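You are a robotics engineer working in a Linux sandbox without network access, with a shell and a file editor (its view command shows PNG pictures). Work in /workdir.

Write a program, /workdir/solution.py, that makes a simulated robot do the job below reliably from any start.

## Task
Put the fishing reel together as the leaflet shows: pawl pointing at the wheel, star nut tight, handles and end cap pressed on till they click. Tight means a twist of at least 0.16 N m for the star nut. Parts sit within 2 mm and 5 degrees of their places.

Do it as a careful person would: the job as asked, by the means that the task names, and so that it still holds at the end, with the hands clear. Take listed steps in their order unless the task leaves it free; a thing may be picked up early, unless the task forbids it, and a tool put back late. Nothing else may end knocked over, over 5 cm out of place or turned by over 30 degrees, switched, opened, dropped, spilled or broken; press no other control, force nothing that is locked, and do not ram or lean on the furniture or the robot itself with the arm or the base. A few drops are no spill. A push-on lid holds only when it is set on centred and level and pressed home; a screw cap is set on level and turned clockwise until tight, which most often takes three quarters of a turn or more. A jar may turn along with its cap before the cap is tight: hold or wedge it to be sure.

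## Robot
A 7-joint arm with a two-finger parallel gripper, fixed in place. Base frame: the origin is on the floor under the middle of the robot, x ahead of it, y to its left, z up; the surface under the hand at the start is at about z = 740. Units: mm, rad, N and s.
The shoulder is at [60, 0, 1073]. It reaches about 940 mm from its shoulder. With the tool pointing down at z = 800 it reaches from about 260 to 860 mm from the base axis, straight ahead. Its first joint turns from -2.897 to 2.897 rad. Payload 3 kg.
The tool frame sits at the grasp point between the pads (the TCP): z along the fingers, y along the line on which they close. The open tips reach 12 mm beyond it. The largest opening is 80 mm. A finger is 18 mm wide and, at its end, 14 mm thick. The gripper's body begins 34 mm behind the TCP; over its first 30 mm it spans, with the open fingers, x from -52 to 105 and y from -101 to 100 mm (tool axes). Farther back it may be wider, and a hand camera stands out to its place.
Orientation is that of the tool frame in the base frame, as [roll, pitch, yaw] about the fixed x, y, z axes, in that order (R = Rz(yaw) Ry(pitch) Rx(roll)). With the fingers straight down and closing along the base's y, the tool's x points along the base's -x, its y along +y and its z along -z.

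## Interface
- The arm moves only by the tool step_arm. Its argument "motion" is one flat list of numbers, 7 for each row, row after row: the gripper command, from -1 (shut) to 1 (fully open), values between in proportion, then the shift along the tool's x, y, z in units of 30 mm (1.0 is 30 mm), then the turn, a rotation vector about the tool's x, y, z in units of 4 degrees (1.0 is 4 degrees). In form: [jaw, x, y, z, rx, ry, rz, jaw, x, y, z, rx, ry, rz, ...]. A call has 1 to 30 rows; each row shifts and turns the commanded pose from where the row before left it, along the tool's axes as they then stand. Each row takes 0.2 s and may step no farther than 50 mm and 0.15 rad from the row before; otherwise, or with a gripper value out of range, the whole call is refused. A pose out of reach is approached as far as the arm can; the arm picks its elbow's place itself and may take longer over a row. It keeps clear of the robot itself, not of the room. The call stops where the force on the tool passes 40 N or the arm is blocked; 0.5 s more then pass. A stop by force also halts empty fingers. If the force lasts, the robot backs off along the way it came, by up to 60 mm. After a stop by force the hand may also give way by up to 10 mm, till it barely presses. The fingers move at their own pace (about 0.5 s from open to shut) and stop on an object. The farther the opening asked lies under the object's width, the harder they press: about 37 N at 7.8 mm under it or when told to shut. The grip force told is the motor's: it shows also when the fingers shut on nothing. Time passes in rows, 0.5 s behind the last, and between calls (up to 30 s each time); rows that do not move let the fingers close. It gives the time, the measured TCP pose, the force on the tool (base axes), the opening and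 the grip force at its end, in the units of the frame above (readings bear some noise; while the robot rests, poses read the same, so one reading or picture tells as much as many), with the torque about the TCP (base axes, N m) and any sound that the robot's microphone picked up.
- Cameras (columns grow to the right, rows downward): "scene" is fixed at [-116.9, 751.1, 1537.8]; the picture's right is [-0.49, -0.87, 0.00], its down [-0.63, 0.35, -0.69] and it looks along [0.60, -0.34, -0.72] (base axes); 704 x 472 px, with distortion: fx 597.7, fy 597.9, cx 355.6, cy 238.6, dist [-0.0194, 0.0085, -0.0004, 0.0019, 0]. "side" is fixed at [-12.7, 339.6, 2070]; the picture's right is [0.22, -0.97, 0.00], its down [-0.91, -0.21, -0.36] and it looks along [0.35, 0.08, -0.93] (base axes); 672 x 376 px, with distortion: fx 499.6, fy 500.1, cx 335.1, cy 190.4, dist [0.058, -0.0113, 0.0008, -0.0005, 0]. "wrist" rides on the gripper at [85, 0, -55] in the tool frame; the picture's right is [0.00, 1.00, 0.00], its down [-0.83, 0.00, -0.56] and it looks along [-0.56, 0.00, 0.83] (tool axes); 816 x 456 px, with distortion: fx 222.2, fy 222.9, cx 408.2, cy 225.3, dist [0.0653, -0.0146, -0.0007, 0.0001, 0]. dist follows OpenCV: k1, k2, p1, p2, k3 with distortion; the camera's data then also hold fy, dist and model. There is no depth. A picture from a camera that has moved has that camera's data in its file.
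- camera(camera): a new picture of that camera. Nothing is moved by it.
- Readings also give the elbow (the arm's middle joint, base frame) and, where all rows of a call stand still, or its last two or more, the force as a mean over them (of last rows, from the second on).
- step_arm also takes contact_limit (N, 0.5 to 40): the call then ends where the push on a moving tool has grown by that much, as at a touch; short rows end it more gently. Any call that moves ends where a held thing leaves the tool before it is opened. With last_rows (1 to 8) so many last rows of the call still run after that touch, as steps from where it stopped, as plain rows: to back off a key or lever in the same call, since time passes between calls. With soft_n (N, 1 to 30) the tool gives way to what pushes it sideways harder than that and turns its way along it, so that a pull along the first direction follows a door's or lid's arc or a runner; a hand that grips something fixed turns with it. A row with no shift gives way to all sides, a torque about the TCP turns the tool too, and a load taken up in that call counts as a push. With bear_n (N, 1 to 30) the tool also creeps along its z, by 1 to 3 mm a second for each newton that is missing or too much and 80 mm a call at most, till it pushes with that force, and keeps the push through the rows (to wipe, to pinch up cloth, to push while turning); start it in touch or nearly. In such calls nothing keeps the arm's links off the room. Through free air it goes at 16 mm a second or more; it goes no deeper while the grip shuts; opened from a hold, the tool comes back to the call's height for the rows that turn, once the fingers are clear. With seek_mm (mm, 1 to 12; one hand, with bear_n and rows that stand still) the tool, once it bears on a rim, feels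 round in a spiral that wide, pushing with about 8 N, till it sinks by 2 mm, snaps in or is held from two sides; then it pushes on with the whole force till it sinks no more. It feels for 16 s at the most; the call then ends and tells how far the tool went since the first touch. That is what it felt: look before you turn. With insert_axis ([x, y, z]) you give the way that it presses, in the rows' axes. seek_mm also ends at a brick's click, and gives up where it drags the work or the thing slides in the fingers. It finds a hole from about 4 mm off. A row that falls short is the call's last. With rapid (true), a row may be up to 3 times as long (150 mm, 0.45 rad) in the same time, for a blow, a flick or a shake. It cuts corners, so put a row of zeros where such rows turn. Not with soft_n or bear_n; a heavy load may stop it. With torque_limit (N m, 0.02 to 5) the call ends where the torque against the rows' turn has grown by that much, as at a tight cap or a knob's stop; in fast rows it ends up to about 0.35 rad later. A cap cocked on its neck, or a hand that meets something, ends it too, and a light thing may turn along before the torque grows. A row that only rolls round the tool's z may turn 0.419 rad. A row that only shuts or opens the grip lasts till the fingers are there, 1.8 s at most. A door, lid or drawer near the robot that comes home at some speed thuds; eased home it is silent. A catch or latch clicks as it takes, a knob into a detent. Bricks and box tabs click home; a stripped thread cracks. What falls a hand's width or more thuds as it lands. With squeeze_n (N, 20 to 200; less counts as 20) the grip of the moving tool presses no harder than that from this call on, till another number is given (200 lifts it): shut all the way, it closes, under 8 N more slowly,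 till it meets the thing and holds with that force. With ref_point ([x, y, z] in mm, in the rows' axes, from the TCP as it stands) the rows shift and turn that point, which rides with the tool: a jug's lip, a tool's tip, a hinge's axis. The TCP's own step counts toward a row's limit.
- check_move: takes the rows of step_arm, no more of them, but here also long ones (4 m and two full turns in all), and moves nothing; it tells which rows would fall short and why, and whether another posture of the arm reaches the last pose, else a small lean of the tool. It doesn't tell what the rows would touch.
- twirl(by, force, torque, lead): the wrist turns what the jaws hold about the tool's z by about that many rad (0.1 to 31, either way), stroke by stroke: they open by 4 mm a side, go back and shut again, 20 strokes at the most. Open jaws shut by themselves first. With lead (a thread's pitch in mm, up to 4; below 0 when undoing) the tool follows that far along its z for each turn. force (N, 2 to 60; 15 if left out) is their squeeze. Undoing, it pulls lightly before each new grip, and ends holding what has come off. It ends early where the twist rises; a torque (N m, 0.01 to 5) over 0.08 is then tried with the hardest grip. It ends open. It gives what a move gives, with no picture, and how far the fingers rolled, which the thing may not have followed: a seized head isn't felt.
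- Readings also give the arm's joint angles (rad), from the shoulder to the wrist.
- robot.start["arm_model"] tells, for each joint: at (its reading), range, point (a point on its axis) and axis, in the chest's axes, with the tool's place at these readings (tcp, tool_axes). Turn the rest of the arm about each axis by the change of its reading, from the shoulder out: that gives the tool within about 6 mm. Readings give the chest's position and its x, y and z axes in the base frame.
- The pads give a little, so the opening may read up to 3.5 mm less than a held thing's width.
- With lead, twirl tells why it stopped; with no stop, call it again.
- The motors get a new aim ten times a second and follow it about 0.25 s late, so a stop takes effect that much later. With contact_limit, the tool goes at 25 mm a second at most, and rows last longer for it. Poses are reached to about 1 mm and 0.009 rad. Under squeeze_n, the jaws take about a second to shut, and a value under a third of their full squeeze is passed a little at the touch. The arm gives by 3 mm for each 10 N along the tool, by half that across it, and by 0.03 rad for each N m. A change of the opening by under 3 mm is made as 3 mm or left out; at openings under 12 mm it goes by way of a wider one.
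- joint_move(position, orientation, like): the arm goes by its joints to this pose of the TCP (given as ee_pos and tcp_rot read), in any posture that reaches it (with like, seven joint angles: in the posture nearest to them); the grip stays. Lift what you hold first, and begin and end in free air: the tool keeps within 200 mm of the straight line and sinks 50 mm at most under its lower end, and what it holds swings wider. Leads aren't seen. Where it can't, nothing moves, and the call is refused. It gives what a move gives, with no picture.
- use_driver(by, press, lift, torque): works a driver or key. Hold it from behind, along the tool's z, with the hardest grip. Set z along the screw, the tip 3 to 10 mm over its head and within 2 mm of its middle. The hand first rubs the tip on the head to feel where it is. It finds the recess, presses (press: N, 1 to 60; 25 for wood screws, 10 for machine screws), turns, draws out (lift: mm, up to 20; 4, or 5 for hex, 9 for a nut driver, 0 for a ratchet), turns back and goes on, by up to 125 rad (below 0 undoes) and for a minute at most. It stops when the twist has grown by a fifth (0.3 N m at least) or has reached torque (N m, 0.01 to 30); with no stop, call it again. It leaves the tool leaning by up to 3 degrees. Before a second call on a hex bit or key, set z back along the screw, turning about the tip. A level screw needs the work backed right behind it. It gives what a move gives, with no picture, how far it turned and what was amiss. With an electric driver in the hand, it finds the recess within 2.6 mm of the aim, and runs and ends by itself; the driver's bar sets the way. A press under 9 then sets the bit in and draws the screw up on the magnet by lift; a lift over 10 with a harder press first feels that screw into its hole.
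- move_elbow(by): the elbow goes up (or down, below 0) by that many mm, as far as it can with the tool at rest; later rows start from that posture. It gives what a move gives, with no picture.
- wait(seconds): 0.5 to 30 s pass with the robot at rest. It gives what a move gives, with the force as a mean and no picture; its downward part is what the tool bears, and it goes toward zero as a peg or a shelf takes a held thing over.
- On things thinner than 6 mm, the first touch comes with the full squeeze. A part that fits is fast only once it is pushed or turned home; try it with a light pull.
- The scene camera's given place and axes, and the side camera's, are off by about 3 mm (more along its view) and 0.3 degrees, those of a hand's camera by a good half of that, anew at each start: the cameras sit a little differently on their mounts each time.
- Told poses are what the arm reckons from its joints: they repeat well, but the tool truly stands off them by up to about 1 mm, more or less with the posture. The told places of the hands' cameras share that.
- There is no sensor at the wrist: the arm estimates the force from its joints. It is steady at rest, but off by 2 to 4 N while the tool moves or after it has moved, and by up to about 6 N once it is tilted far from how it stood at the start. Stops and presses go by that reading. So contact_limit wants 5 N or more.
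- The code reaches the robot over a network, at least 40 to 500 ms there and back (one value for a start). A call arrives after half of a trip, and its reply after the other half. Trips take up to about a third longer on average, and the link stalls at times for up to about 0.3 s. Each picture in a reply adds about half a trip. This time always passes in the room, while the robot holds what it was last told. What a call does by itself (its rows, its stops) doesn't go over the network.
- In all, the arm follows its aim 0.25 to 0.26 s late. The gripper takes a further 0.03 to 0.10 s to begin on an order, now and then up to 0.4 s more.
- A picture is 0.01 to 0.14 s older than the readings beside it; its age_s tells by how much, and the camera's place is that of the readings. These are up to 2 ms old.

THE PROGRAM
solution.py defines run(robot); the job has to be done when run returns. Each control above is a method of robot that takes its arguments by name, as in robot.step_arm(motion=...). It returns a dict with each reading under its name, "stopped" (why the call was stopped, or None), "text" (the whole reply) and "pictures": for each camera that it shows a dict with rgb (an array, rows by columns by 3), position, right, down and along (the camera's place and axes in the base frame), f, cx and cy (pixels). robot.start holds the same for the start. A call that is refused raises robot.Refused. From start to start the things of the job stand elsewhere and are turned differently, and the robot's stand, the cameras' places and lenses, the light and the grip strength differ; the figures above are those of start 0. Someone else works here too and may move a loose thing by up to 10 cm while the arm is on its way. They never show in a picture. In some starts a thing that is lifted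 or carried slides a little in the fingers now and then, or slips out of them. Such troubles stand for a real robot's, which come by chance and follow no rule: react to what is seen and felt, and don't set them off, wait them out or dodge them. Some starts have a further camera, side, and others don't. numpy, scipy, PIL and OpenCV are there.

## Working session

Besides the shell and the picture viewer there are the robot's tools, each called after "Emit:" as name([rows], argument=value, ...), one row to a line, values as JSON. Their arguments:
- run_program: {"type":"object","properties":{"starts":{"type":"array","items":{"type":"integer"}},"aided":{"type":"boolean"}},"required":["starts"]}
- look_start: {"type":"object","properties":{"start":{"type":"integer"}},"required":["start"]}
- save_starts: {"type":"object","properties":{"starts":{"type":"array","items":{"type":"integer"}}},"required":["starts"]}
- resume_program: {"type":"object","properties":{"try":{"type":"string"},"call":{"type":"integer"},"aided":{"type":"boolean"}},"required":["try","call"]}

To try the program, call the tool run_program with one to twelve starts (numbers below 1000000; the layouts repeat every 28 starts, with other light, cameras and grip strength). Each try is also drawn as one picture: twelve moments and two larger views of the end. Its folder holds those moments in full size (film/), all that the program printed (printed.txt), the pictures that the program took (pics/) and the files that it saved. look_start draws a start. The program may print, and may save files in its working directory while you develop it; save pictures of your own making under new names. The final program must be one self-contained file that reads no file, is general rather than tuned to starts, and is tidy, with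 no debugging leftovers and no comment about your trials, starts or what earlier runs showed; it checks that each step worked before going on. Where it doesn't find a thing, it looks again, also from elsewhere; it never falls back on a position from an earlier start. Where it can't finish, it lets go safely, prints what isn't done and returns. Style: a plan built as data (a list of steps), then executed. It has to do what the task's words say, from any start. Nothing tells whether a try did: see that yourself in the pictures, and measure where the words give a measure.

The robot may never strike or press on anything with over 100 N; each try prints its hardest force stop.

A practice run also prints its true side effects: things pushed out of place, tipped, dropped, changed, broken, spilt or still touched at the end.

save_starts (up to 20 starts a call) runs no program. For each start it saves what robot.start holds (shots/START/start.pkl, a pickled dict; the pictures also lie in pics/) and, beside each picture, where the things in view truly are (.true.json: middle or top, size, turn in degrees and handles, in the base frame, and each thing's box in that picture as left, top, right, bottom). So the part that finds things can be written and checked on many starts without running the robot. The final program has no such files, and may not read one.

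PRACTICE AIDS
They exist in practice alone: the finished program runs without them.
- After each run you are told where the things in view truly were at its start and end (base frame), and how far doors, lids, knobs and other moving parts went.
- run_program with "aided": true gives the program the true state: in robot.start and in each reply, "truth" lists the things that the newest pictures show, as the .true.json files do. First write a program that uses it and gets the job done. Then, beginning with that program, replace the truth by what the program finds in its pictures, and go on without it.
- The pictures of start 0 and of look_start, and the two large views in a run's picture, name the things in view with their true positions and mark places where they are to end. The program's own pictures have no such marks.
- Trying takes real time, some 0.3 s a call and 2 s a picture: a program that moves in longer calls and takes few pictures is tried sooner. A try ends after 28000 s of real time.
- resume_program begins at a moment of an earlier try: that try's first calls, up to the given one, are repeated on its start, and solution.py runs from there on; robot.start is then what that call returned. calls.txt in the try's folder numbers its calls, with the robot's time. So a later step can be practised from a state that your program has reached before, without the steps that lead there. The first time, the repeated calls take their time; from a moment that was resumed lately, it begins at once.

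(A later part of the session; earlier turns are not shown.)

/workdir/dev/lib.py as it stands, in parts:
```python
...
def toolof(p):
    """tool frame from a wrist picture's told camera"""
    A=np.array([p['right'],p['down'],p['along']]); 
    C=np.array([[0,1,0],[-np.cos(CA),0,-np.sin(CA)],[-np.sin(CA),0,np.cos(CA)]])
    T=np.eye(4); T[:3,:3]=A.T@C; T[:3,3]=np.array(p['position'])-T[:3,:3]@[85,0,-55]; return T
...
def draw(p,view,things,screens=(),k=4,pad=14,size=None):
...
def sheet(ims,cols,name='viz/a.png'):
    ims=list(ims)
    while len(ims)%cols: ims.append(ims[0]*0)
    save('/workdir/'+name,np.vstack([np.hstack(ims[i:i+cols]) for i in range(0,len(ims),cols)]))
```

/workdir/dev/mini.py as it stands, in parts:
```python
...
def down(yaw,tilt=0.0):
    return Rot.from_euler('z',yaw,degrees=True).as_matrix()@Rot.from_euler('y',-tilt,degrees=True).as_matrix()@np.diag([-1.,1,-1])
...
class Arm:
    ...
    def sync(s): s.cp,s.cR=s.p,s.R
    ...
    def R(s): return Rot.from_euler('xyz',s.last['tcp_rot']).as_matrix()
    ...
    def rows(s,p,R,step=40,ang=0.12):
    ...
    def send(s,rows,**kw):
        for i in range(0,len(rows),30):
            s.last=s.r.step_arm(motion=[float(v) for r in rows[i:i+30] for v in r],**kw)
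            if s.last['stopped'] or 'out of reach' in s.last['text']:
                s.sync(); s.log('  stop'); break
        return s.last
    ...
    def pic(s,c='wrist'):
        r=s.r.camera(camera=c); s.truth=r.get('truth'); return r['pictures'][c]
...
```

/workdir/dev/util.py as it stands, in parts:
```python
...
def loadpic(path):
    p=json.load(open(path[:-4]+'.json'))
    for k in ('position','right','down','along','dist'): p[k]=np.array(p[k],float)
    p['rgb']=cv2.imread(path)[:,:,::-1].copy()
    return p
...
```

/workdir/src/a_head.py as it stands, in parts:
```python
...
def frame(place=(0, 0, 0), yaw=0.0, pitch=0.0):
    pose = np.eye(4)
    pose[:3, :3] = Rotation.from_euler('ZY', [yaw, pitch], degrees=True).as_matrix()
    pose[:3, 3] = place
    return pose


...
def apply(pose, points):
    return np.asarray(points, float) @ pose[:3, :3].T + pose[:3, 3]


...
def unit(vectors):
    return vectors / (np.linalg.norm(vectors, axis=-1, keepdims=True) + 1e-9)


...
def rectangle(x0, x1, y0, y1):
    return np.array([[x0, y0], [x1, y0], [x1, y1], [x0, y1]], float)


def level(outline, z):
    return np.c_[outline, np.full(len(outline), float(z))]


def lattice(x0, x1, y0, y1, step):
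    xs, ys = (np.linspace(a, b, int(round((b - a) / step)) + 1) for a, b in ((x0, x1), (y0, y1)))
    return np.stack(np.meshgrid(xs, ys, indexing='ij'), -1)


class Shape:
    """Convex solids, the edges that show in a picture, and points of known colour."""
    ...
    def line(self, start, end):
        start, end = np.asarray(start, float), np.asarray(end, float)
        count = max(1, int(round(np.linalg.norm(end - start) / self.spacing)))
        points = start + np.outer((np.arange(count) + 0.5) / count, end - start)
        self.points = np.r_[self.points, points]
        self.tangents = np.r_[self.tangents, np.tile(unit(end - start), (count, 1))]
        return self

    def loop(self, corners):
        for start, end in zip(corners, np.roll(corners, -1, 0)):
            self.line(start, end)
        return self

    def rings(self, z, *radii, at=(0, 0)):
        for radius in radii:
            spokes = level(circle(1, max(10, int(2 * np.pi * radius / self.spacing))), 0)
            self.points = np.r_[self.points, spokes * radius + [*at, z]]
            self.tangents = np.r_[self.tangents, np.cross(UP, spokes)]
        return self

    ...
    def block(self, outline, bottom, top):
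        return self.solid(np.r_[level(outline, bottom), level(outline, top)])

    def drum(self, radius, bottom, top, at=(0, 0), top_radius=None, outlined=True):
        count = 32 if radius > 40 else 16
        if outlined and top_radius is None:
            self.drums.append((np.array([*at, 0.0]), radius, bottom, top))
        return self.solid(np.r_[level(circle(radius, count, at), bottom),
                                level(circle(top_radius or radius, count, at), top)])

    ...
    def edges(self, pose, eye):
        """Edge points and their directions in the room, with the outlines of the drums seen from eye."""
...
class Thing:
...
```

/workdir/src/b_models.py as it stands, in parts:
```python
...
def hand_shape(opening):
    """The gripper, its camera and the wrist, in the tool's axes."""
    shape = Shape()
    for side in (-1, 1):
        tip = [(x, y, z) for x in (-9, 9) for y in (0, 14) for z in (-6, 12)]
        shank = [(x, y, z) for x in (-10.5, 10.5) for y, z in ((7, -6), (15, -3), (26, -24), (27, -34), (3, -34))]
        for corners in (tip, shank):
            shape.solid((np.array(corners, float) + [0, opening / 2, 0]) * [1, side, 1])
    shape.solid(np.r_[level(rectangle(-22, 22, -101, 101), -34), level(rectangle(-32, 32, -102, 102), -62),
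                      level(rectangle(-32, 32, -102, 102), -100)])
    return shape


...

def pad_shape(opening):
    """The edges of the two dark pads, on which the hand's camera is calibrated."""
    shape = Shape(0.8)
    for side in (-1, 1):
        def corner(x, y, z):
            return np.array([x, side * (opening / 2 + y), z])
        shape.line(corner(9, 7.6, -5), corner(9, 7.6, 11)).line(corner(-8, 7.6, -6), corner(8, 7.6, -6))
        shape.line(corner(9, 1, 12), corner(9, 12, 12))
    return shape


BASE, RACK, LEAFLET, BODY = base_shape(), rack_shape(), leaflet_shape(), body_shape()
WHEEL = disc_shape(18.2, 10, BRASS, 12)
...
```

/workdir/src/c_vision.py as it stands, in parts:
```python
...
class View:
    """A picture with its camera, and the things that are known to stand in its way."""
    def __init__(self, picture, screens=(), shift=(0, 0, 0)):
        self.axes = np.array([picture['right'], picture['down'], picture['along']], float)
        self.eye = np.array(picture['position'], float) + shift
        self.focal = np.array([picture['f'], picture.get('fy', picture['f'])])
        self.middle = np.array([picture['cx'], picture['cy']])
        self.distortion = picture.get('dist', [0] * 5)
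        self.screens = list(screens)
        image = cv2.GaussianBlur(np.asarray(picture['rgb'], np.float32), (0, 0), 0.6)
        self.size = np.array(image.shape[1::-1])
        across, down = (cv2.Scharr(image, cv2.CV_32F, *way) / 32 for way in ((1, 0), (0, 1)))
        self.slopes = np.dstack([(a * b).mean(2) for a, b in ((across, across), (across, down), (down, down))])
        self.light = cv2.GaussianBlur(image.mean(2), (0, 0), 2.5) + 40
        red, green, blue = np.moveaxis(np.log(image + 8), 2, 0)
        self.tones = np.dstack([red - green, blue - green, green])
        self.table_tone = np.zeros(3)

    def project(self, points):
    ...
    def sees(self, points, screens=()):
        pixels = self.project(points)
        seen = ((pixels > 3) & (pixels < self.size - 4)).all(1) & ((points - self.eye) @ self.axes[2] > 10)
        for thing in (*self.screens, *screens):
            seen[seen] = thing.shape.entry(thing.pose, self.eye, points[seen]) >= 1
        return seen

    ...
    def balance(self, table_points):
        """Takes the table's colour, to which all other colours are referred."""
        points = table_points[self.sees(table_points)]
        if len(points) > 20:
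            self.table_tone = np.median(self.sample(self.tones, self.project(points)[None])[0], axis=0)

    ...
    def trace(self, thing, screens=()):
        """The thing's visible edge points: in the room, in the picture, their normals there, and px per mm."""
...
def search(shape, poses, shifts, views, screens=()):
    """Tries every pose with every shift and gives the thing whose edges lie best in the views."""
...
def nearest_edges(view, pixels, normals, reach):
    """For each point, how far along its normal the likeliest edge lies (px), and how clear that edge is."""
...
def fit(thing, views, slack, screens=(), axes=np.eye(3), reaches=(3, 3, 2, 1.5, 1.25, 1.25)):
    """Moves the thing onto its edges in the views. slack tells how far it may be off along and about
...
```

View /workdir/viz/a.png

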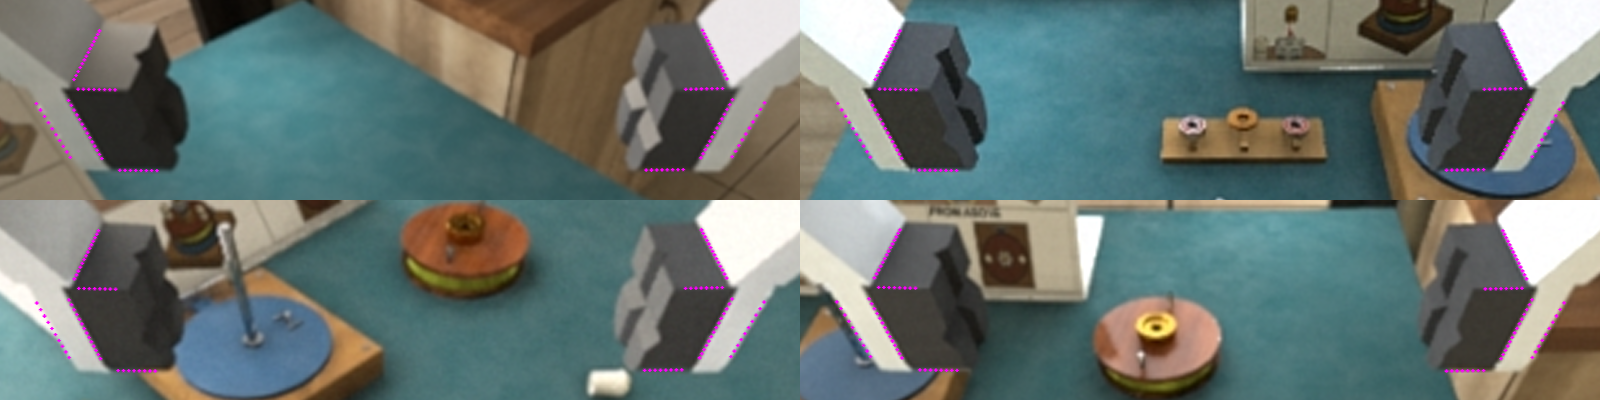

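```bash
cd /workdir; python3 - <<'E'
import re
s=open('src/b_models.py').read()
a=s.index('def pad_shape'); b=s.index('BASE, RACK')
s=s[:a]+'''def pad_shape(opening):
    """The edges of the two dark pads, on which the hand's camera is calibrated."""
    lines = np.array([[(8.8, 9.43, -4), (8.8, 9.43, 7.5)], [(-7, 8.42, -5.47), (7, 8.42, -5.47)],
                      [(8.8, 1, 9.5), (8.8, 8, 9.5)], [(8.8, 1.5, -5.47), (8.8, 7.5, -5.47)],
                      [(8.8, 14.39, -3.5), (8.8, 14.39, 7.5)]]) + [0, opening / 2, 0]
    shape = Shape(0.9)
    for start, end in np.r_[lines, lines * [1, -1, 1]]:
        shape.line(start, end)
    return shape


'''+s[b:]
s=s.replace("for y, z in ((7, -6), (15, -3), (26, -24), (27, -34), (3, -34))]","for y, z in ((8, -6), (15, -5), (26, -21), (26, -34), (11, -34))]")
open('src/b_models.py','w').write(s)
s=open('src/c_vision.py').read()
s=s.replace("self.eye = np.array(picture['position'], float) + shift","self.eye = np.array(picture['position'], float) + np.dot(shift, self.axes)")
open('src/c_vision.py','w').write(s)
E
cat >> dev/lib.py <<'E'
_cal={}
def calib(s):
    if s not in _cal:
        st=start(s); p=st['pictures']['wrist']; T=np.eye(4); T[:3,:3]=Rotation.from_euler('xyz',st['tcp_rot']).as_matrix(); T[:3,3]=st['ee_pos']
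        v=View(p); G=np.stack(np.meshgrid(*[np.arange(-5.6,5.7,.7)]*3),-1).reshape(-1,3)
        t,q=fit(search(pad_shape(80),[T],G,[v]),[v],(5,5,5,.01,.01,.01)); _cal[s]=v.axes@(T[:3,3]-t.place)
    return _cal[s]
def getview(run,n,opening=80):
    d=glob.glob(f'/workdir/runs/{run}' if '_' in run else f'/workdir/runs/{run}_*')[0]; s=int(d.split('start')[-1])
    p=loadpic(f'{d}/pics/{n:03d}_wrist.png'); v=View(p,[Thing(hand_shape(opening),toolof(p))],calib(s)); v.p=p; return v
def tune(build,x0,items,name='',reach=2):
    """items: (pose,view,screens); gauss-newton on the dims"""
    from scipy.optimize import least_squares
    x=np.array(x0,float)
    for it in range(4):
        E=[]
        for pose,v,scr in items:
            pts,px,n,m=v.trace(Thing(build(x),pose),scr)
            if not len(px): E.append(None); continue
            off,cl=nearest_edges(v,px,n,reach if it<2 else 1.25); ok=cl>.35; E.append(((px+n*off[:,None])[ok],n[ok]))
        def res(y):
            r=[]
            for (pose,v,scr),e in zip(items,E):
                if e is None or not len(e[0]): continue
                px=v.trace(Thing(build(y),pose),scr)[1]; j=((e[0][:,None]-px[None])**2).sum(-1).argmin(1); r.append(((e[0]-px[j])*e[1]).sum(1))
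            return np.concatenate(r+[(y-x0)*.05])
        o=least_squares(res,x,loss='cauchy',f_scale=.4,diff_step=None,x_scale=1,max_nfev=8); x=o.x
    print(name,x,'med res',round(np.median(np.abs(o.fun)),2),len(o.fun)); return x
E
cat > dev/t7.py <<'E'
exec(open('/workdir/dev/lib.py').read())
V=[getview('004',n) for n in (21,26,31,36,46,60)]
P=frame((700,-30,740)); B=Thing(BASE,P)
for v in V[:3]:
    t,q=fit(B,[v],(3,3,3,.01,.01,2)); print(t.place,t.yaw,q)
it=[(P,v,[B]) for v in V]; it0=[(P,v,[]) for v in V]
def S(sp=3): return Shape(sp)
tune(lambda g:S().rings(g[1],g[0],at=g[2:]),(71,36,0,0),it,'plate')
tune(lambda g:S().loop(level(rectangle(g[0],g[1],g[2],g[3]),g[4])),(-84,96,-84,84,28),it,'board',3)
tune(lambda g:S(1).rings(g[1],g[0]),(9,40),it,'ring')
tune(lambda g:S(1).rings(g[1],g[0]),(4.2,140),it[:3],'top')
tune(lambda g:S(1).rings(g[1],g[0],at=(g[2],g[3])),(2.6,46,0,-42),it[:3],'pin top')
tune(lambda g:S(1).loop(level(rectangle(g[0]-g[1],g[0]+g[1],g[2],g[3]),g[4])).loop(level(rectangle(-g[0]-g[1],-g[0]+g[1],g[2],g[3]),g[4])),(10,1.3,-50.5,-33.5,39),it[:3],'guides')
sheet([draw(v.p,v,[B],size=530) for v in V[:3]],3)
E
python3 dev/t7.py
```

```text
[698.72 -30.26 741.16] 0.0125217913155719 0.7511591962905718
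[698.07 -30.24 740.49] -0.06969470306454541 0.7279752704791345
[699.57 -32.02 740.38] 0.003542480077595465 0.7737909516380655
plate [71.65 34.84 -0.23 -0.23] med res 0.33 504
board [-83.18  99.53 -84.9   84.7   27.6 ] med res 0.29 745Traceback (most recent call last):
  File "/workdir/dev/t7.py", line 10, in <module>
    tune(lambda g:S(1).rings(g[1],g[0]),(9,40),it,'ring')
    ~~~~^^^^^^^^^^^^^^^^^^^^^^^^^^^^^^^^^^^^^^^^^^^^^^^^^
  File "<string>", line 51, in tune
    return func(*args, **kwargs)
    result = trf(vector_fun.fun, vector_fun.jac, x0, f0, J0, lb, ub, ftol, xtol,
                 gtol, max_nfev, x_scale, loss_function, tr_solver,
                 tr_options.copy(), verbose, callback=callback_wrapped)
    return trf_no_bounds(
        fun, jac, x0, f0, J0, ftol, xtol, gtol, max_nfev, x_scale,
        loss_function, tr_solver, tr_options, verbose, callback=callback)
    f_new = fun(x_new)
    self._update_fun()
    ~~~~~~~~~~~~~~~~^^
    self.f = self.fun_wrapped(xp_copy(self.x))
             ~~~~~~~~~~~~~~~~^^^^^^^^^^^^^^^^^
    return np.atleast_1d(self.fun(x))
                         ~~~~~~~~^^^
    return self.f(x, *self.args, **self.kwargs)
           ~~~~~~^^^^^^^^^^^^^^^^^^^^^^^^^^^^^^
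  File "<string>", line 49, in res
ValueError: attempt to get argmin of an empty sequence
```

View /workdir/viz/a.png

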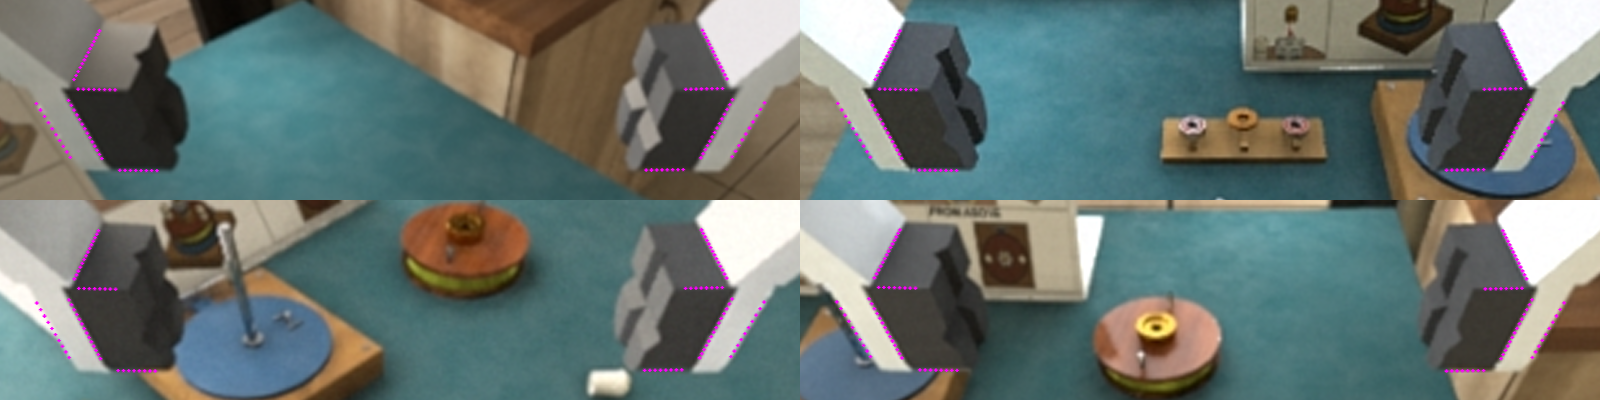

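```bash
cd /workdir; cat > dev/e12.py <<'E'
def run(robot):
    a=Arm(robot); meta=[]; a.log=lambda *x:None
    def az(p): return np.degrees(np.arctan2(p[1],p[0]))
    def shot(tag):
        p=a.pic(); meta.append(dict(tag=tag,position=p['position'],ee=a.last['ee_pos'],rot=a.last['tcp_rot'],truth=a.truth,q=a.last['joint angles']))
        pickle.dump(meta,open('meta.pkl','wb'))
    cur=[a.p,0.]
    def go(p,yaw,tilt=0):
        p=np.array(p,float); yaw=az(p)+(yaw-az(p)+115)%360-115
        n=int(abs(yaw-cur[1])/100)+1; a.sync(); rows=[]
        for k in range(1,n+1): rows+=a.rows(cur[0]+(p-cur[0])*k/n,down(cur[1]+(yaw-cur[1])*k/n,tilt),48,.14)
        a.send(rows); cur[:]=p,yaw
    T={}
    for d in (0,35):
        z=az(a.p)*0+d; go([470*np.cos(np.radians(z)),470*np.sin(np.radians(z)),1040],z,-10); shot('over')
        for t in a.truth: T[(t['name'],*t['centre'])]=t
    for t in robot.start['truth']: T[(t['name'],*t['centre'])]=t
    T=list(T.values())
    b=[t for t in T if 'bearing' in t['name'] and t['tilt']<2]; sy=b[0]['yaw']+90
    w=[t for t in T if 'washer' in t['name']][0]; ex=np.array([np.cos(np.radians(sy)),np.sin(np.radians(sy))]); ey=np.array([-ex[1],ex[0]])
    rack=np.array(b[0]['centre'][:2],float); rack+=ey*50*np.sign((np.array(w['centre'][:2])-rack)@ey); S=rack-40*ex-220*ey
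    meta.append(dict(tag='S',S=S,yaw=sy))
    go([*S,1000],sy)
    for d in (0,-85,90,170): go([*S,905],az(S)+d); shot('base')
    go([*(S-ey*42),960],sy+90,0); go([*(S-ey*50),830],sy+90,28); shot('base'); go([*(S-ey*50),960],sy+90,0)
    for t in T:
        c=np.array(t['centre'],float); k=t['name'].split()[-1]
        if k=='leaflet' or np.hypot(*c[:2])>845 or (c[:2]-S)@ex>55: continue
        near=np.linalg.norm(c[:2]-S)<165
        y0=az(S-c[:2]) if near else sy-35
        if near and not -105<(y0-az(c)+115)%360-115<195: continue
        z=c[2]+(45 if k!='spool' else 60)
        go([*c[:2],930],y0); go([*c[:2],max(z,815 if near else 0)],y0); shot(k)
        if not near: go([*c[:2],z+25],y0+70); shot(k)
        go([*c[:2],930],cur[1])
E
cat dev/mini.py dev/e12.py > solution.py
```

```text
(no output)
```

Emit:
run_program(starts=[2,3,5,9,12,16,22,24], aided=true)

```text
start 2: the program ran to its end; ended at 124 s after 81 calls; force stops 0; side effects: none; picture: runs/018_start2/film.png
truly, at the start (base frame, mm): toothed click wheel middle [421.0, 534.0, 745.0], turned 89.0 degrees; ball bearing middle [424.0, 693.0, 759.0], turned -45.0 degrees; wooden spool middle [774.0, 266.0, 763.0], turned 158.0 degrees; ball bearing middle [495.0, 622.0, 759.0], turned -45.0 degrees; leather drag washer middle [459.0, 664.0, 756.0], turned -54.0 degrees; black drag collar middle [346.0, 465.0, 744.0], turned -167.0 degrees; red pawl middle [517.0, 362.0, 746.0], turned 91.0 degrees; star nut middle [296.0, 533.0, 746.0], turned -22.0 degrees; brass end cap middle [415.0, 398.0, 749.0], turned -11.0 degrees; cream handle middle [460.0, 260.0, 751.0], turned 120.0 degrees; cream handle middle [559.0, 145.0, 751.0], turned 87.0 degrees
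truly, at the end (base frame, mm): toothed click wheel middle [421.0, 534.0, 745.0], turned 89.0 degrees; ball bearing middle [424.0, 693.0, 759.0], turned -45.0 degrees; wooden spool middle [774.0, 266.0, 763.0], turned 158.0 degrees; ball bearing middle [495.0, 622.0, 759.0], turned -45.0 degrees; leather drag washer middle [459.0, 664.0, 756.0], turned -54.0 degrees; black drag collar middle [346.0, 465.0, 744.0], turned -167.0 degrees; red pawl middle [517.0, 362.0, 746.0], turned 91.0 degrees; star nut middle [296.0, 533.0, 746.0], turned -22.0 degrees; brass end cap middle [415.0, 398.0, 749.0], turned -11.0 degrees; cream handle middle [460.0, 260.0, 751.0], turned 120.0 degrees; cream handle middle [559.0, 145.0, 751.0], turned 87.0 degrees

start 3: the program ran to its end; ended at 121 s after 75 calls; force stops 0; side effects: none; picture: runs/018_start3/film.png
truly, at the start (base frame, mm): toothed click wheel middle [566.0, 31.0, 745.0], turned 7.0 degrees; ball bearing middle [740.0, 240.0, 759.0], turned -90.0 degrees; wooden spool middle [756.0, -323.0, 763.0], turned 166.0 degrees; ball bearing middle [740.0, 140.0, 759.0], turned -90.0 degrees; leather drag washer middle [746.0, 195.0, 757.0], turned -101.0 degrees; black drag collar middle [562.0, 130.0, 744.0], turned -153.0 degrees; red pawl middle [500.0, 43.0, 746.0], turned 41.0 degrees; star nut middle [361.0, 62.0, 746.0], turned 89.0 degrees; brass end cap middle [434.0, -184.0, 749.0], turned 21.0 degrees; cream handle middle [521.0, -292.0, 751.0], turned -142.0 degrees; cream handle middle [611.0, -357.0, 751.0], turned 102.0 degrees
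truly, at the end (base frame, mm): toothed click wheel middle [566.0, 31.0, 745.0], turned 7.0 degrees; ball bearing middle [740.0, 240.0, 759.0], turned -90.0 degrees; wooden spool middle [756.0, -323.0, 763.0], turned 166.0 degrees; ball bearing middle [740.0, 140.0, 759.0], turned -90.0 degrees; leather drag washer middle [746.0, 195.0, 757.0], turned -101.0 degrees; black drag collar middle [562.0, 130.0, 744.0], turned -153.0 degrees; red pawl middle [500.0, 43.0, 746.0], turned 41.0 degrees; star nut middle [361.0, 62.0, 746.0], turned 89.0 degrees; brass end cap middle [434.0, -184.0, 749.0], turned 21.0 degrees; cream handle middle [521.0, -292.0, 751.0], turned -142.0 degrees; cream handle middle [611.0, -357.0, 751.0], turned 102.0 degrees

start 5: the program ran to its end; ended at 98 s after 67 calls; force stops 0; side effects: none; picture: runs/018_start5/film.png
truly, at the start (base frame, mm): toothed click wheel middle [712.0, 249.0, 745.0], turned -58.0 degrees; ball bearing middle [790.0, 390.0, 759.0], turned -90.0 degrees; wooden spool middle [783.0, -123.0, 763.0], turned -175.0 degrees; ball bearing middle [790.0, 290.0, 759.0], turned -90.0 degrees; leather drag washer middle [790.0, 340.0, 757.0], turned -90.0 degrees; black drag collar middle [610.0, 175.0, 744.0], turned 147.0 degrees; red pawl middle [577.0, 258.0, 746.0], turned -164.0 degrees; star nut middle [617.0, 316.0, 746.0], turned -18.0 degrees; brass end cap middle [583.0, -6.0, 749.0], turned 164.0 degrees; cream handle middle [627.0, -19.0, 751.0], turned -106.0 degrees; cream handle middle [479.0, -52.0, 751.0], turned -136.0 degrees
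truly, at the end (base frame, mm): toothed click wheel middle [712.0, 249.0, 745.0], turned -58.0 degrees; ball bearing middle [790.0, 390.0, 759.0], turned -90.0 degrees; wooden spool middle [783.0, -123.0, 763.0], turned -175.0 degrees; ball bearing middle [790.0, 290.0, 759.0], turned -90.0 degrees; leather drag washer middle [790.0, 340.0, 757.0], turned -90.0 degrees; black drag collar middle [610.0, 175.0, 744.0], turned 147.0 degrees; red pawl middle [577.0, 258.0, 746.0], turned -164.0 degrees; star nut middle [617.0, 316.0, 746.0], turned -18.0 degrees; brass end cap middle [583.0, -6.0, 749.0], turned 164.0 degrees; cream handle middle [627.0, -19.0, 751.0], turned -106.0 degrees; cream handle middle [479.0, -52.0, 751.0], turned -136.0 degrees

start 9: the program ran to its end; ended at 117 s after 81 calls; force stops 0; side effects: none; picture: runs/018_start9/film.png
truly, at the start (base frame, mm): toothed click wheel middle [521.0, 114.0, 745.0], turned -42.0 degrees; ball bearing middle [740.0, 290.0, 759.0], turned -90.0 degrees; wooden spool middle [739.0, -163.0, 763.0], turned -3.0 degrees; ball bearing middle [740.0, 190.0, 759.0], turned -90.0 degrees; leather drag washer middle [749.0, 238.0, 757.0], turned -81.0 degrees; black drag collar middle [673.0, 364.0, 744.0], turned 145.0 degrees; red pawl middle [457.0, 120.0, 746.0], turned 30.0 degrees; star nut middle [483.0, 197.0, 746.0], turned -103.0 degrees; brass end cap middle [614.0, -94.0, 749.0], turned -114.0 degrees; cream handle middle [478.0, -31.0, 751.0], turned 166.0 degrees; cream handle middle [582.0, -248.0, 751.0], turned 86.0 degrees
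truly, at the end (base frame, mm): toothed click wheel middle [521.0, 114.0, 745.0], turned -42.0 degrees; ball bearing middle [740.0, 290.0, 759.0], turned -90.0 degrees; wooden spool middle [739.0, -163.0, 763.0], turned -3.0 degrees; ball bearing middle [740.0, 190.0, 759.0], turned -90.0 degrees; leather drag washer middle [749.0, 238.0, 757.0], turned -81.0 degrees; black drag collar middle [673.0, 364.0, 744.0], turned 145.0 degrees; red pawl middle [457.0, 120.0, 746.0], turned 30.0 degrees; star nut middle [483.0, 197.0, 746.0], turned -103.0 degrees; brass end cap middle [614.0, -94.0, 749.0], turned -114.0 degrees; cream handle middle [478.0, -31.0, 751.0], turned 166.0 degrees; cream handle middle [582.0, -248.0, 751.0], turned 86.0 degrees; reel leaflet middle [946.0, -16.0, 873.0], turned -90.0 degrees

start 12: the program ran to its end; ended at 133 s after 75 calls; force stops 0; side effects: none; picture: runs/018_start12/film.png
truly, at the start (base frame, mm): toothed click wheel middle [651.0, 227.0, 745.0], turned 49.0 degrees; ball bearing middle [740.0, 290.0, 759.0], turned -90.0 degrees; wooden spool middle [704.0, -322.0, 763.0], turned 95.0 degrees; ball bearing middle [740.0, 190.0, 759.0], turned -90.0 degrees; leather drag washer middle [754.0, 245.0, 757.0], turned -84.0 degrees; black drag collar middle [824.0, 97.0, 744.0], turned -89.0 degrees; red pawl middle [573.0, 80.0, 746.0], turned 158.0 degrees; star nut middle [474.0, 265.0, 746.0], turned 32.0 degrees; brass end cap middle [660.0, -177.0, 749.0], turned -70.0 degrees; cream handle middle [600.0, -200.0, 751.0], turned 100.0 degrees; cream handle middle [462.0, -247.0, 751.0], turned 19.0 degrees
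truly, at the end (base frame, mm): toothed click wheel middle [651.0, 227.0, 745.0], turned 49.0 degrees; ball bearing middle [740.0, 290.0, 759.0], turned -90.0 degrees; wooden spool middle [704.0, -322.0, 763.0], turned 95.0 degrees; ball bearing middle [740.0, 190.0, 759.0], turned -90.0 degrees; leather drag washer middle [754.0, 245.0, 757.0], turned -84.0 degrees; black drag collar middle [824.0, 97.0, 744.0], turned -89.0 degrees; red pawl middle [573.0, 80.0, 746.0], turned 158.0 degrees; star nut middle [428.0, 241.0, 746.0], turned 32.0 degrees; brass end cap middle [660.0, -177.0, 749.0], turned -70.0 degrees; cream handle middle [600.0, -200.0, 751.0], turned 100.0 degrees; cream handle middle [462.0, -247.0, 751.0], turned 19.0 degrees

start 16: the program ran to its end; ended at 127 s after 81 calls; force stops 0; side effects: none; picture: runs/018_start16/film.png
truly, at the start (base frame, mm): toothed click wheel middle [392.0, 452.0, 745.0], turned 148.0 degrees; ball bearing middle [429.0, 688.0, 758.0], turned -46.0 degrees; wooden spool middle [781.0, 274.0, 763.0], turned 63.0 degrees; ball bearing middle [495.0, 622.0, 759.0], turned -45.0 degrees; leather drag washer middle [463.0, 660.0, 757.0], turned -46.0 degrees; black drag collar middle [385.0, 598.0, 744.0], turned -163.0 degrees; red pawl middle [475.0, 425.0, 746.0], turned 114.0 degrees; star nut middle [295.0, 429.0, 746.0], turned 59.0 degrees; brass end cap middle [646.0, 240.0, 749.0], turned -43.0 degrees; cream handle middle [666.0, 180.0, 751.0], turned -59.0 degrees; cream handle middle [547.0, 152.0, 751.0], turned 107.0 degrees
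truly, at the end (base frame, mm): toothed click wheel middle [392.0, 452.0, 745.0], turned 148.0 degrees; ball bearing middle [429.0, 688.0, 758.0], turned -46.0 degrees; wooden spool middle [781.0, 274.0, 763.0], turned 63.0 degrees; ball bearing middle [495.0, 622.0, 759.0], turned -45.0 degrees; leather drag washer middle [463.0, 660.0, 757.0], turned -46.0 degrees; black drag collar middle [385.0, 598.0, 744.0], turned -163.0 degrees; red pawl middle [475.0, 425.0, 746.0], turned 114.0 degrees; star nut middle [295.0, 429.0, 746.0], turned 59.0 degrees; brass end cap middle [646.0, 240.0, 749.0], turned -43.0 degrees; cream handle middle [666.0, 180.0, 751.0], turned -59.0 degrees; cream handle middle [547.0, 152.0, 751.0], turned 107.0 degrees

start 22: the program ran to its end; ended at 103 s after 75 calls; force stops 0; side effects: none; picture: runs/018_start22/film.png
truly, at the start (base frame, mm): toothed click wheel middle [533.0, 104.0, 745.0], turned -62.0 degrees; ball bearing middle [690.0, 240.0, 759.0], turned -90.0 degrees; wooden spool middle [771.0, -357.0, 763.0], turned 96.0 degrees; ball bearing middle [690.0, 148.0, 758.0], turned -94.0 degrees; leather drag washer middle [698.0, 195.0, 757.0], turned -100.0 degrees; black drag collar middle [445.0, 194.0, 744.0], turned -69.0 degrees; red pawl middle [607.0, 161.0, 746.0], turned 133.0 degrees; star nut middle [494.0, 262.0, 746.0], turned -111.0 degrees; brass end cap middle [457.0, -165.0, 749.0], turned 65.0 degrees; cream handle middle [557.0, -157.0, 751.0], turned -81.0 degrees; cream handle middle [428.0, -243.0, 751.0], turned 175.0 degrees
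truly, at the end (base frame, mm): toothed click wheel middle [533.0, 104.0, 745.0], turned -62.0 degrees; ball bearing middle [690.0, 240.0, 759.0], turned -90.0 degrees; wooden spool middle [771.0, -357.0, 763.0], turned 96.0 degrees; ball bearing middle [690.0, 148.0, 758.0], turned -94.0 degrees; leather drag washer middle [698.0, 195.0, 757.0], turned -100.0 degrees; black drag collar middle [445.0, 194.0, 744.0], turned -69.0 degrees; red pawl middle [607.0, 161.0, 746.0], turned 133.0 degrees; star nut middle [494.0, 262.0, 746.0], turned -111.0 degrees; brass end cap middle [457.0, -165.0, 749.0], turned 65.0 degrees; cream handle middle [557.0, -157.0, 751.0], turned -81.0 degrees; cream handle middle [428.0, -243.0, 751.0], turned 175.0 degrees

start 24: the program ran to its end; ended at 131 s after 81 calls; force stops 0; side effects: none; picture: runs/018_start24/film.png
truly, at the start (base frame, mm): toothed click wheel middle [530.0, -358.0, 745.0], turned -96.0 degrees; ball bearing middle [658.0, -318.0, 759.0], turned -135.0 degrees; wooden spool middle [299.0, -682.0, 763.0], turned -9.0 degrees; ball bearing middle [587.0, -389.0, 759.0], turned -135.0 degrees; leather drag washer middle [631.0, -366.0, 757.0], turned -138.0 degrees; black drag collar middle [284.0, -325.0, 744.0], turned -141.0 degrees; red pawl middle [400.0, -317.0, 746.0], turned 118.0 degrees; star nut middle [520.0, -198.0, 746.0], turned -71.0 degrees; brass end cap middle [203.0, -364.0, 749.0], turned 126.0 degrees; cream handle middle [154.0, -448.0, 751.0], turned 96.0 degrees; cream handle middle [110.0, -581.0, 751.0], turned -11.0 degrees
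truly, at the end (base frame, mm): toothed click wheel middle [530.0, -358.0, 745.0], turned -96.0 degrees; ball bearing middle [658.0, -318.0, 759.0], turned -135.0 degrees; wooden spool middle [299.0, -682.0, 763.0], turned -9.0 degrees; ball bearing middle [587.0, -389.0, 759.0], turned -135.0 degrees; leather drag washer middle [631.0, -366.0, 757.0], turned -138.0 degrees; black drag collar middle [284.0, -325.0, 744.0], turned -141.0 degrees; red pawl middle [400.0, -317.0, 746.0], turned 118.0 degrees; star nut middle [520.0, -198.0, 746.0], turned -71.0 degrees; brass end cap middle [203.0, -364.0, 749.0], turned 126.0 degrees; cream handle middle [154.0, -448.0, 751.0], turned 96.0 degrees; cream handle middle [110.0, -581.0, 751.0], turned -11.0 degrees
```

```bash
cd /workdir; python3 - <<'E'
s=open('dev/lib.py').read(); s=s[:s.index('def tune')]
s+='''def dataset(run,tags=None):
    """yields (start, meta entry, view, base pose)"""
    for d in sorted(glob.glob(f'/workdir/runs/{run}_*')):
        s=int(d.split('start')[-1]); meta=pickle.load(open(d+'/meta.pkl','rb')); S=[m for m in meta if m['tag']=='S'][0]
        c,sn=np.cos(np.radians(S['yaw'])),np.sin(np.radians(S['yaw'])); R=np.array([[c,-sn],[sn,c]]); pos=R@((R.T@S['S']/10).round()*10)
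        files=sorted(glob.glob(d+'/pics/*_wrist.png'))[1:]
        for f,m in zip(files,[m for m in meta if m['tag']!='S']):
            if tags and m['tag'] not in tags: continue
            p=loadpic(f); T=np.eye(4); T[:3,:3]=Rotation.from_euler('xyz',m['rot']).as_matrix(); T[:3,3]=m['ee']; m['T']=T
            v=View(p,[Thing(hand_shape(80),T)],calib(s)); v.p=p
            v.balance(level(lattice(-250,250,-250,250,12).reshape(-1,2)+T[:2,3],740))
            yield s,m,v,frame((*pos,740),S['yaw'])
def tune(build,x0,items,name='',sig=.7,rot=.01):
    x=np.array(x0,float); k=len(x); D=[np.zeros(4) for _ in items]
    for reach in (3,2.5,2,1.5,1.25,1.25):
        sh=build(x); shs=[build(x+1e-5*e) for e in np.eye(k)]
        H=np.eye(k)*.02; b=(x0-x)*.02; keep=[]; R=[]
        for (pose0,v,scr),d in zip(items,D):
            pose=frame(d[:3])@pose0@frame(yaw=d[3]); X,Tn=sh.edges(pose,v.eye); seen=v.sees(X,[Thing(sh,pose),*scr])
            if seen.sum()<5: keep.append(None); continue
            X,Tn=X[seen],Tn[seen]; px=v.project(X); al=unit(v.project(X+.1*Tn)-px); n=np.c_[-al[:,1],al[:,0]]
            off,cl=nearest_edges(v,px,n,reach); w=cl**2/(1+(off/(.3*reach))**2)
            J=np.zeros((len(X),k))
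            for i,s2 in enumerate(shs):
                Y=s2.edges(pose,v.eye)[0]
                if len(Y)==len(seen): J[:,i]=((v.project(Y[seen])-px)*n).sum(1)/1e-5
            K=np.array([((v.project(X+.01*e)-px)*n).sum(1)/.01 for e in np.eye(3)]+[((v.project(X+1e-4*np.cross(pose[:3,2],X-pose[:3,3]))-px)*n).sum(1)/1e-4*np.pi/180]).T
            P=np.diag(1/np.array([sig,sig,sig*.7,rot])**2); A=K.T@(K*w[:,None])+P; Bm=K.T@(J*w[:,None]); g=K.T@(w*off)-P@d
            H+=J.T@(J*w[:,None])-Bm.T@np.linalg.solve(A,Bm); b+=J.T@(w*off)-Bm.T@np.linalg.solve(A,g); keep.append((A,Bm,g)); R.append(off[cl>.35])
        dx=np.linalg.solve(H,b); x=x+dx
        for d,kk in zip(D,keep):
            if kk: d+=np.linalg.solve(kk[0],kk[2]-kk[1]@dx)
    print(name,x,'res',round(np.median(np.abs(np.concatenate(R))),2),'pose sd',np.std(D,0),np.mean(D,0)); return x
'''
open('dev/lib.py','w').write(s)
E
cat > dev/t7.py <<'E'
exec(open('/workdir/dev/lib.py').read())
Ds=list(dataset('018',['base']))
it=[(P,v,[]) for s,m,v,P in Ds]
def build(g):
    r,zp,x0,x1,y,zb,rr,zr,rs,zt,rt,gx,gw,g0,g1,gz,pr,pz,py=g
    board=rectangle(x0,x1,-y,y)
    sh=Shape(3).block(board,0,zb).loop(level(board,zb)).drum(r,zb,zp,outlined=False).rings(zp,r).rings(zb,r)
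    sh.block(rectangle(88, 92, -36, 36), 28, 46).block(rectangle(70, 90, -10, 10), 28, 36)
    sh.spacing=1.2; sh.drum(rr,zp,zr,outlined=False).rings(zr,rr).drum(rs,40,140).rings(zt,rt).rings(pz,pr,at=(0,py))
    for side in (-1,1): sh.loop(level(rectangle(gx*side-gw,gx*side+gw,g0,g1),gz))
    return sh
g=tune(build,(72,35.5,-84,99.5,85,28,9,40,5,140,4.2,10,1.3,-50.5,-33.5,39,2.6,46,-42),it,'base')
sheet([draw(v.p,v,[Thing(build(g),P)],size=530) for s,m,v,P in Ds[5:11]],3)
E
python3 dev/t7.py
```

```text
base [ 71.95  34.93 -84.73 100.12  85.16  27.95   8.95  39.45   4.72 140.1    4.01   9.54   1.61 -50.06 -33.2   38.37   2.14  44.28 -41.18] res 0.23 pose sd [0.76 0.6  0.67 0.  ] [ 0.22 -0.18 -0.   -0.  ]
```

View /workdir/viz/a.png

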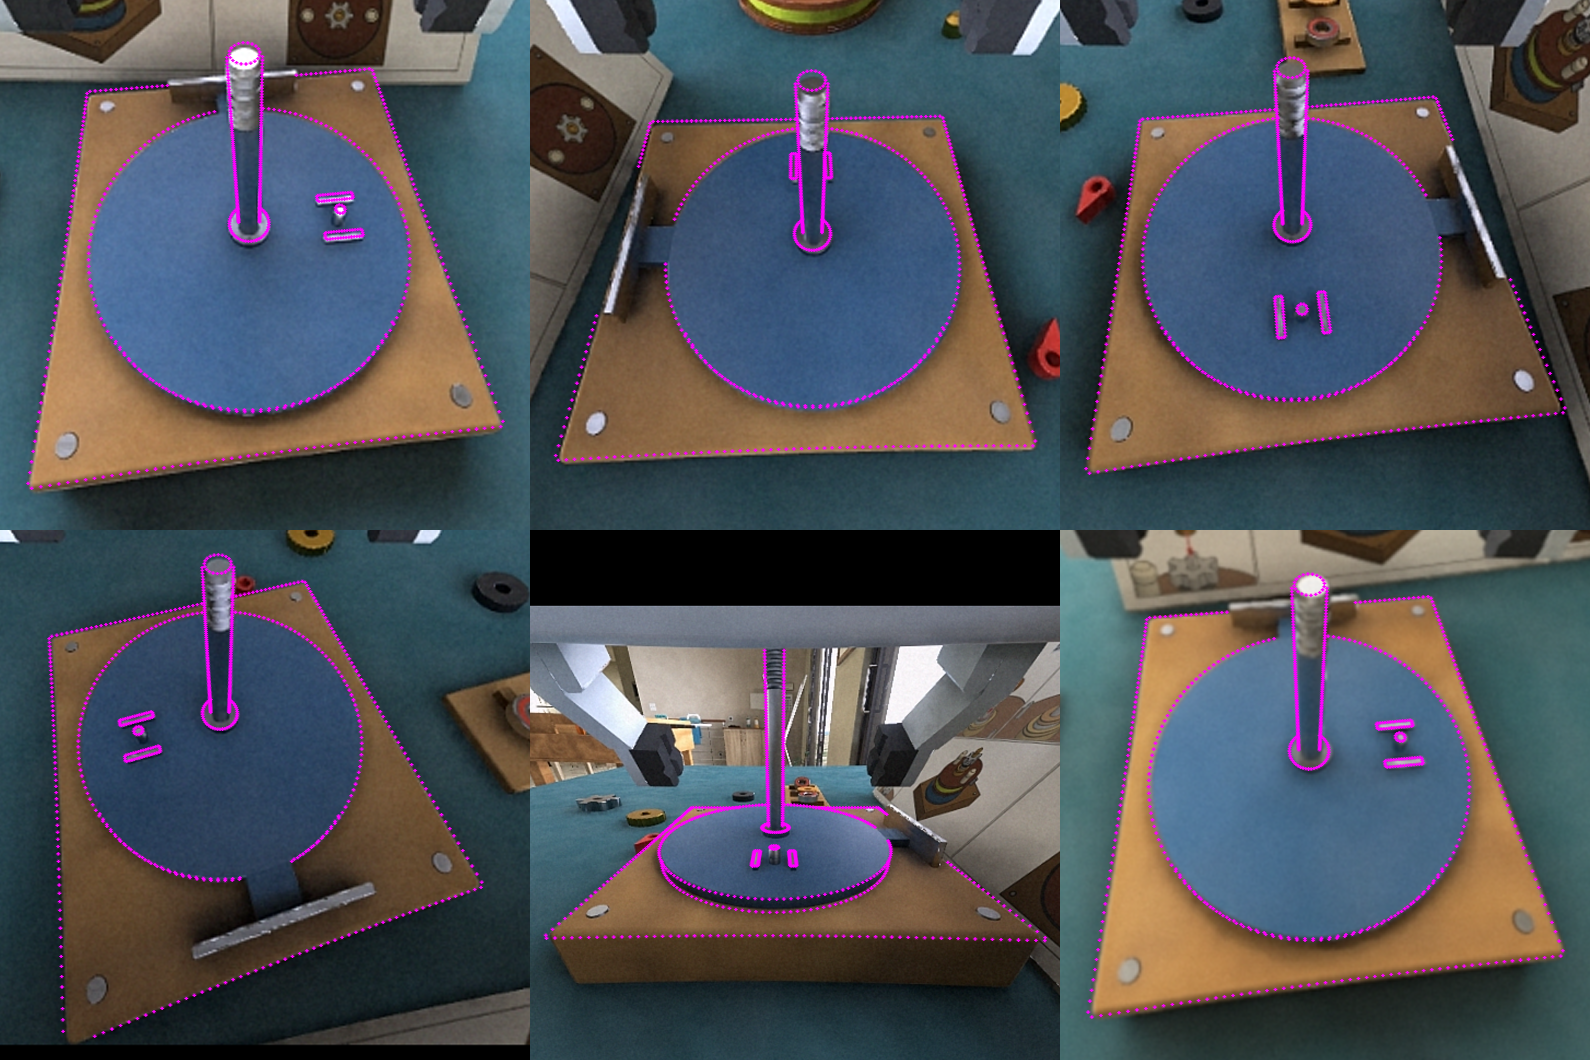

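```bash
cd /workdir; cat >> dev/lib.py <<'E'
HEIGHT=dict(wheel=10,bearing=8,washer=4,collar=9,pawl=12,nut=13,cap=18,spool=47,handle=31)
def truepose(t):
    k=t['name'].split()[-1]; c=np.array(t['centre'],float)
    if k=='handle': return frame((*c[:2],751.3),t['yaw'],88.5)@frame((0,0,-15.5))
    z=755 if k in('bearing','washer') else 740
    if k=='pawl': return frame((*c[:2],z),t['yaw']-180)@frame((-6.5,0,0))
    return frame((*c[:2],z),t['yaw'])
def nearest_truth(m):
    c=[t for t in m['truth'] if m['tag'] in t['name']]
    return min(c,key=lambda t:np.hypot(*(np.array(t['centre'][:2])-m['ee'][:2]))) if c else None
E
cat > dev/t8.py <<'E'
exec(open('/workdir/dev/lib.py').read())
items={}
for s,m,v,P in dataset('018',list(HEIGHT)):
    t=nearest_truth(m)
    if t is None or (t['tilt']>3 and m['tag']!='handle') or np.hypot(*(np.array(t['centre'][:2])-m['ee'][:2]))>8: continue
    c=v.project(np.array([t['centre']],float))[0].astype(int); items.setdefault(m['tag'],[]).append((truepose(t),v,[]))
    v.tones=None
def disc(plain):
    def b(g):
        sh=Shape().drum(g[0],0,g[1],outlined=plain).rings(g[1],g[0],*g[2:])
        return sh.rings(0,g[0]) if plain else sh
    return b
def pawl(g):
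    r,h,L,hole=g; a=np.arccos(r/L); turn=np.linspace(a,2*np.pi-a,14); o=np.r_[np.c_[np.cos(turn),np.sin(turn)]*r,[[L,0]]]
    sh=Shape().block(o,0,h).loop(level(o,h)).loop(level(o,0)).rings(h,hole); sh.drums.append((np.zeros(3),r,0,h)); return sh
def nut(g):
    R,h,hole,w0,x1,w1,L,w2=g; shape, outline = Shape().drum(R, 0, h, outlined=False).rings(h, hole), []
    x0=np.sqrt(R*R-w0*w0); lobe=[(x0,-w0),(x1,-w1),(L,-w2),(L,w2),(x1,w1),(x0,w0),(R*.866,R*.5)]
    for yaw in range(0,360,60):
        c=apply(frame(yaw=yaw),level(lobe,h)); shape.block(c[:6,:2],0,h); outline.extend(c)
    return shape.loop(np.array(outline))
def spool(g):
    R,h,r,H,ri,px,pz,pr,pb=g; sh=Shape(2.5).drum(R,0,h,outlined=False).drum(r,h,H,outlined=False).rings(h,R).rings(H,r,ri); sh.spacing=1.2
    for side in(-1,1):
        at=(side*px,0); sh.drum(pb,h,pz,at).rings(pz,pr,at=at).rings(h,pb,at=at)
    return sh
def handle(g):
    r,R,z1,z2,H,rt,hole,z0=g
    return Shape().drum(r,z0,z1).drum(R,z1,z2).drum(R,z2,H,top_radius=rt).rings(z0,r,hole).rings(z2,R).rings(H,rt)
def cap(g):
    r,z1,H,rt=g; return Shape().drum(r,0,z1).drum(r,z1,H,top_radius=rt).rings(0,r).rings(z1,r).rings(H,rt)
J=[('wheel',disc(True),(18.2,10,6.1)),('collar',disc(True),(17,9,6.1)),('washer',disc(False),(15,4,5.9)),('bearing',disc(False),(13,8,11.3,8.5,6.1)),
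 ('pawl',pawl,(7,12,20,4.1)),('nut',nut,(15.7,13,5.3,4.5,22.6,3.6,24,1.6)),('spool',spool,(70,31,21,47,13.7,53.5,47,2.6,2.8)),('handle',handle,(11,11.5,20,28,31,8,3.5,0)),('cap',cap,(9,13,18,5.2))]
ims=[]
for k,b,x0 in J:
    g=tune(b,x0,items[k],f'{k} {len(items[k])}',rot=1)
    for P,v,_ in items[k][1:6:4]:
        t,q=fit(Thing(b(g),P),[v],(1,1,1,.01,.01,2)); ims.append(draw(v.p,v,[t],size=266,pad=6))
sheet(ims,6)
E
python3 dev/t8.py
```

```text
wheel 13 [18.78  9.94  5.72] res 0.39 pose sd [0.77 0.44 0.33 0.  ] [-0.03 -0.16 -0.05 -0.  ]
collar 13 [16.81  8.67  5.7 ] res 0.25 pose sd [0.98 0.38 0.37 0.  ] [ 0.1  -0.44  0.04  0.  ]
washer 6 [14.93  2.97  5.56] res 0.19 pose sd [0.65 0.55 0.31 0.  ] [-0.31 -0.29 -0.   -0.  ]
bearing 26 [12.96  7.67 10.71  8.1   5.49] res 0.22 pose sd [0.51 0.55 0.25 0.  ] [-0.12 -0.26 -0.   -0.  ]
pawl 13 [ 7.15 11.56 20.38  3.45] res 0.21 pose sd [0.69 0.46 0.27 0.24] [ 0.25 -0.45  0.07  0.01]
nut 14 [16.09 12.27  5.25  4.81 22.42  3.96 23.88  2.01] res 0.19 pose sd [0.7  0.31 0.39 0.3 ] [ 0.13 -0.44 -0.    0.03]
spool 12 [70.28 28.65 20.89 42.89 14.45 54.29 45.95  2.13  2.81] res 0.23 pose sd [0.44 0.8  0.63 0.26] [-0.29 -0.12 -0.   -0.18]
handle 31 [10.75 10.67 20.   30.42 31.27  9.52  7.7   0.7 ] res 0.32 pose sd [0.63 0.65 0.19 0.  ] [-0.19 -0.24 -0.18  0.  ]
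cap 15 [ 8.85 13.38 17.94  5.04] res 0.16 pose sd [0.69 0.89 0.25 0.  ] [ 0.19 -0.16 -0.1  -0.  ]
```

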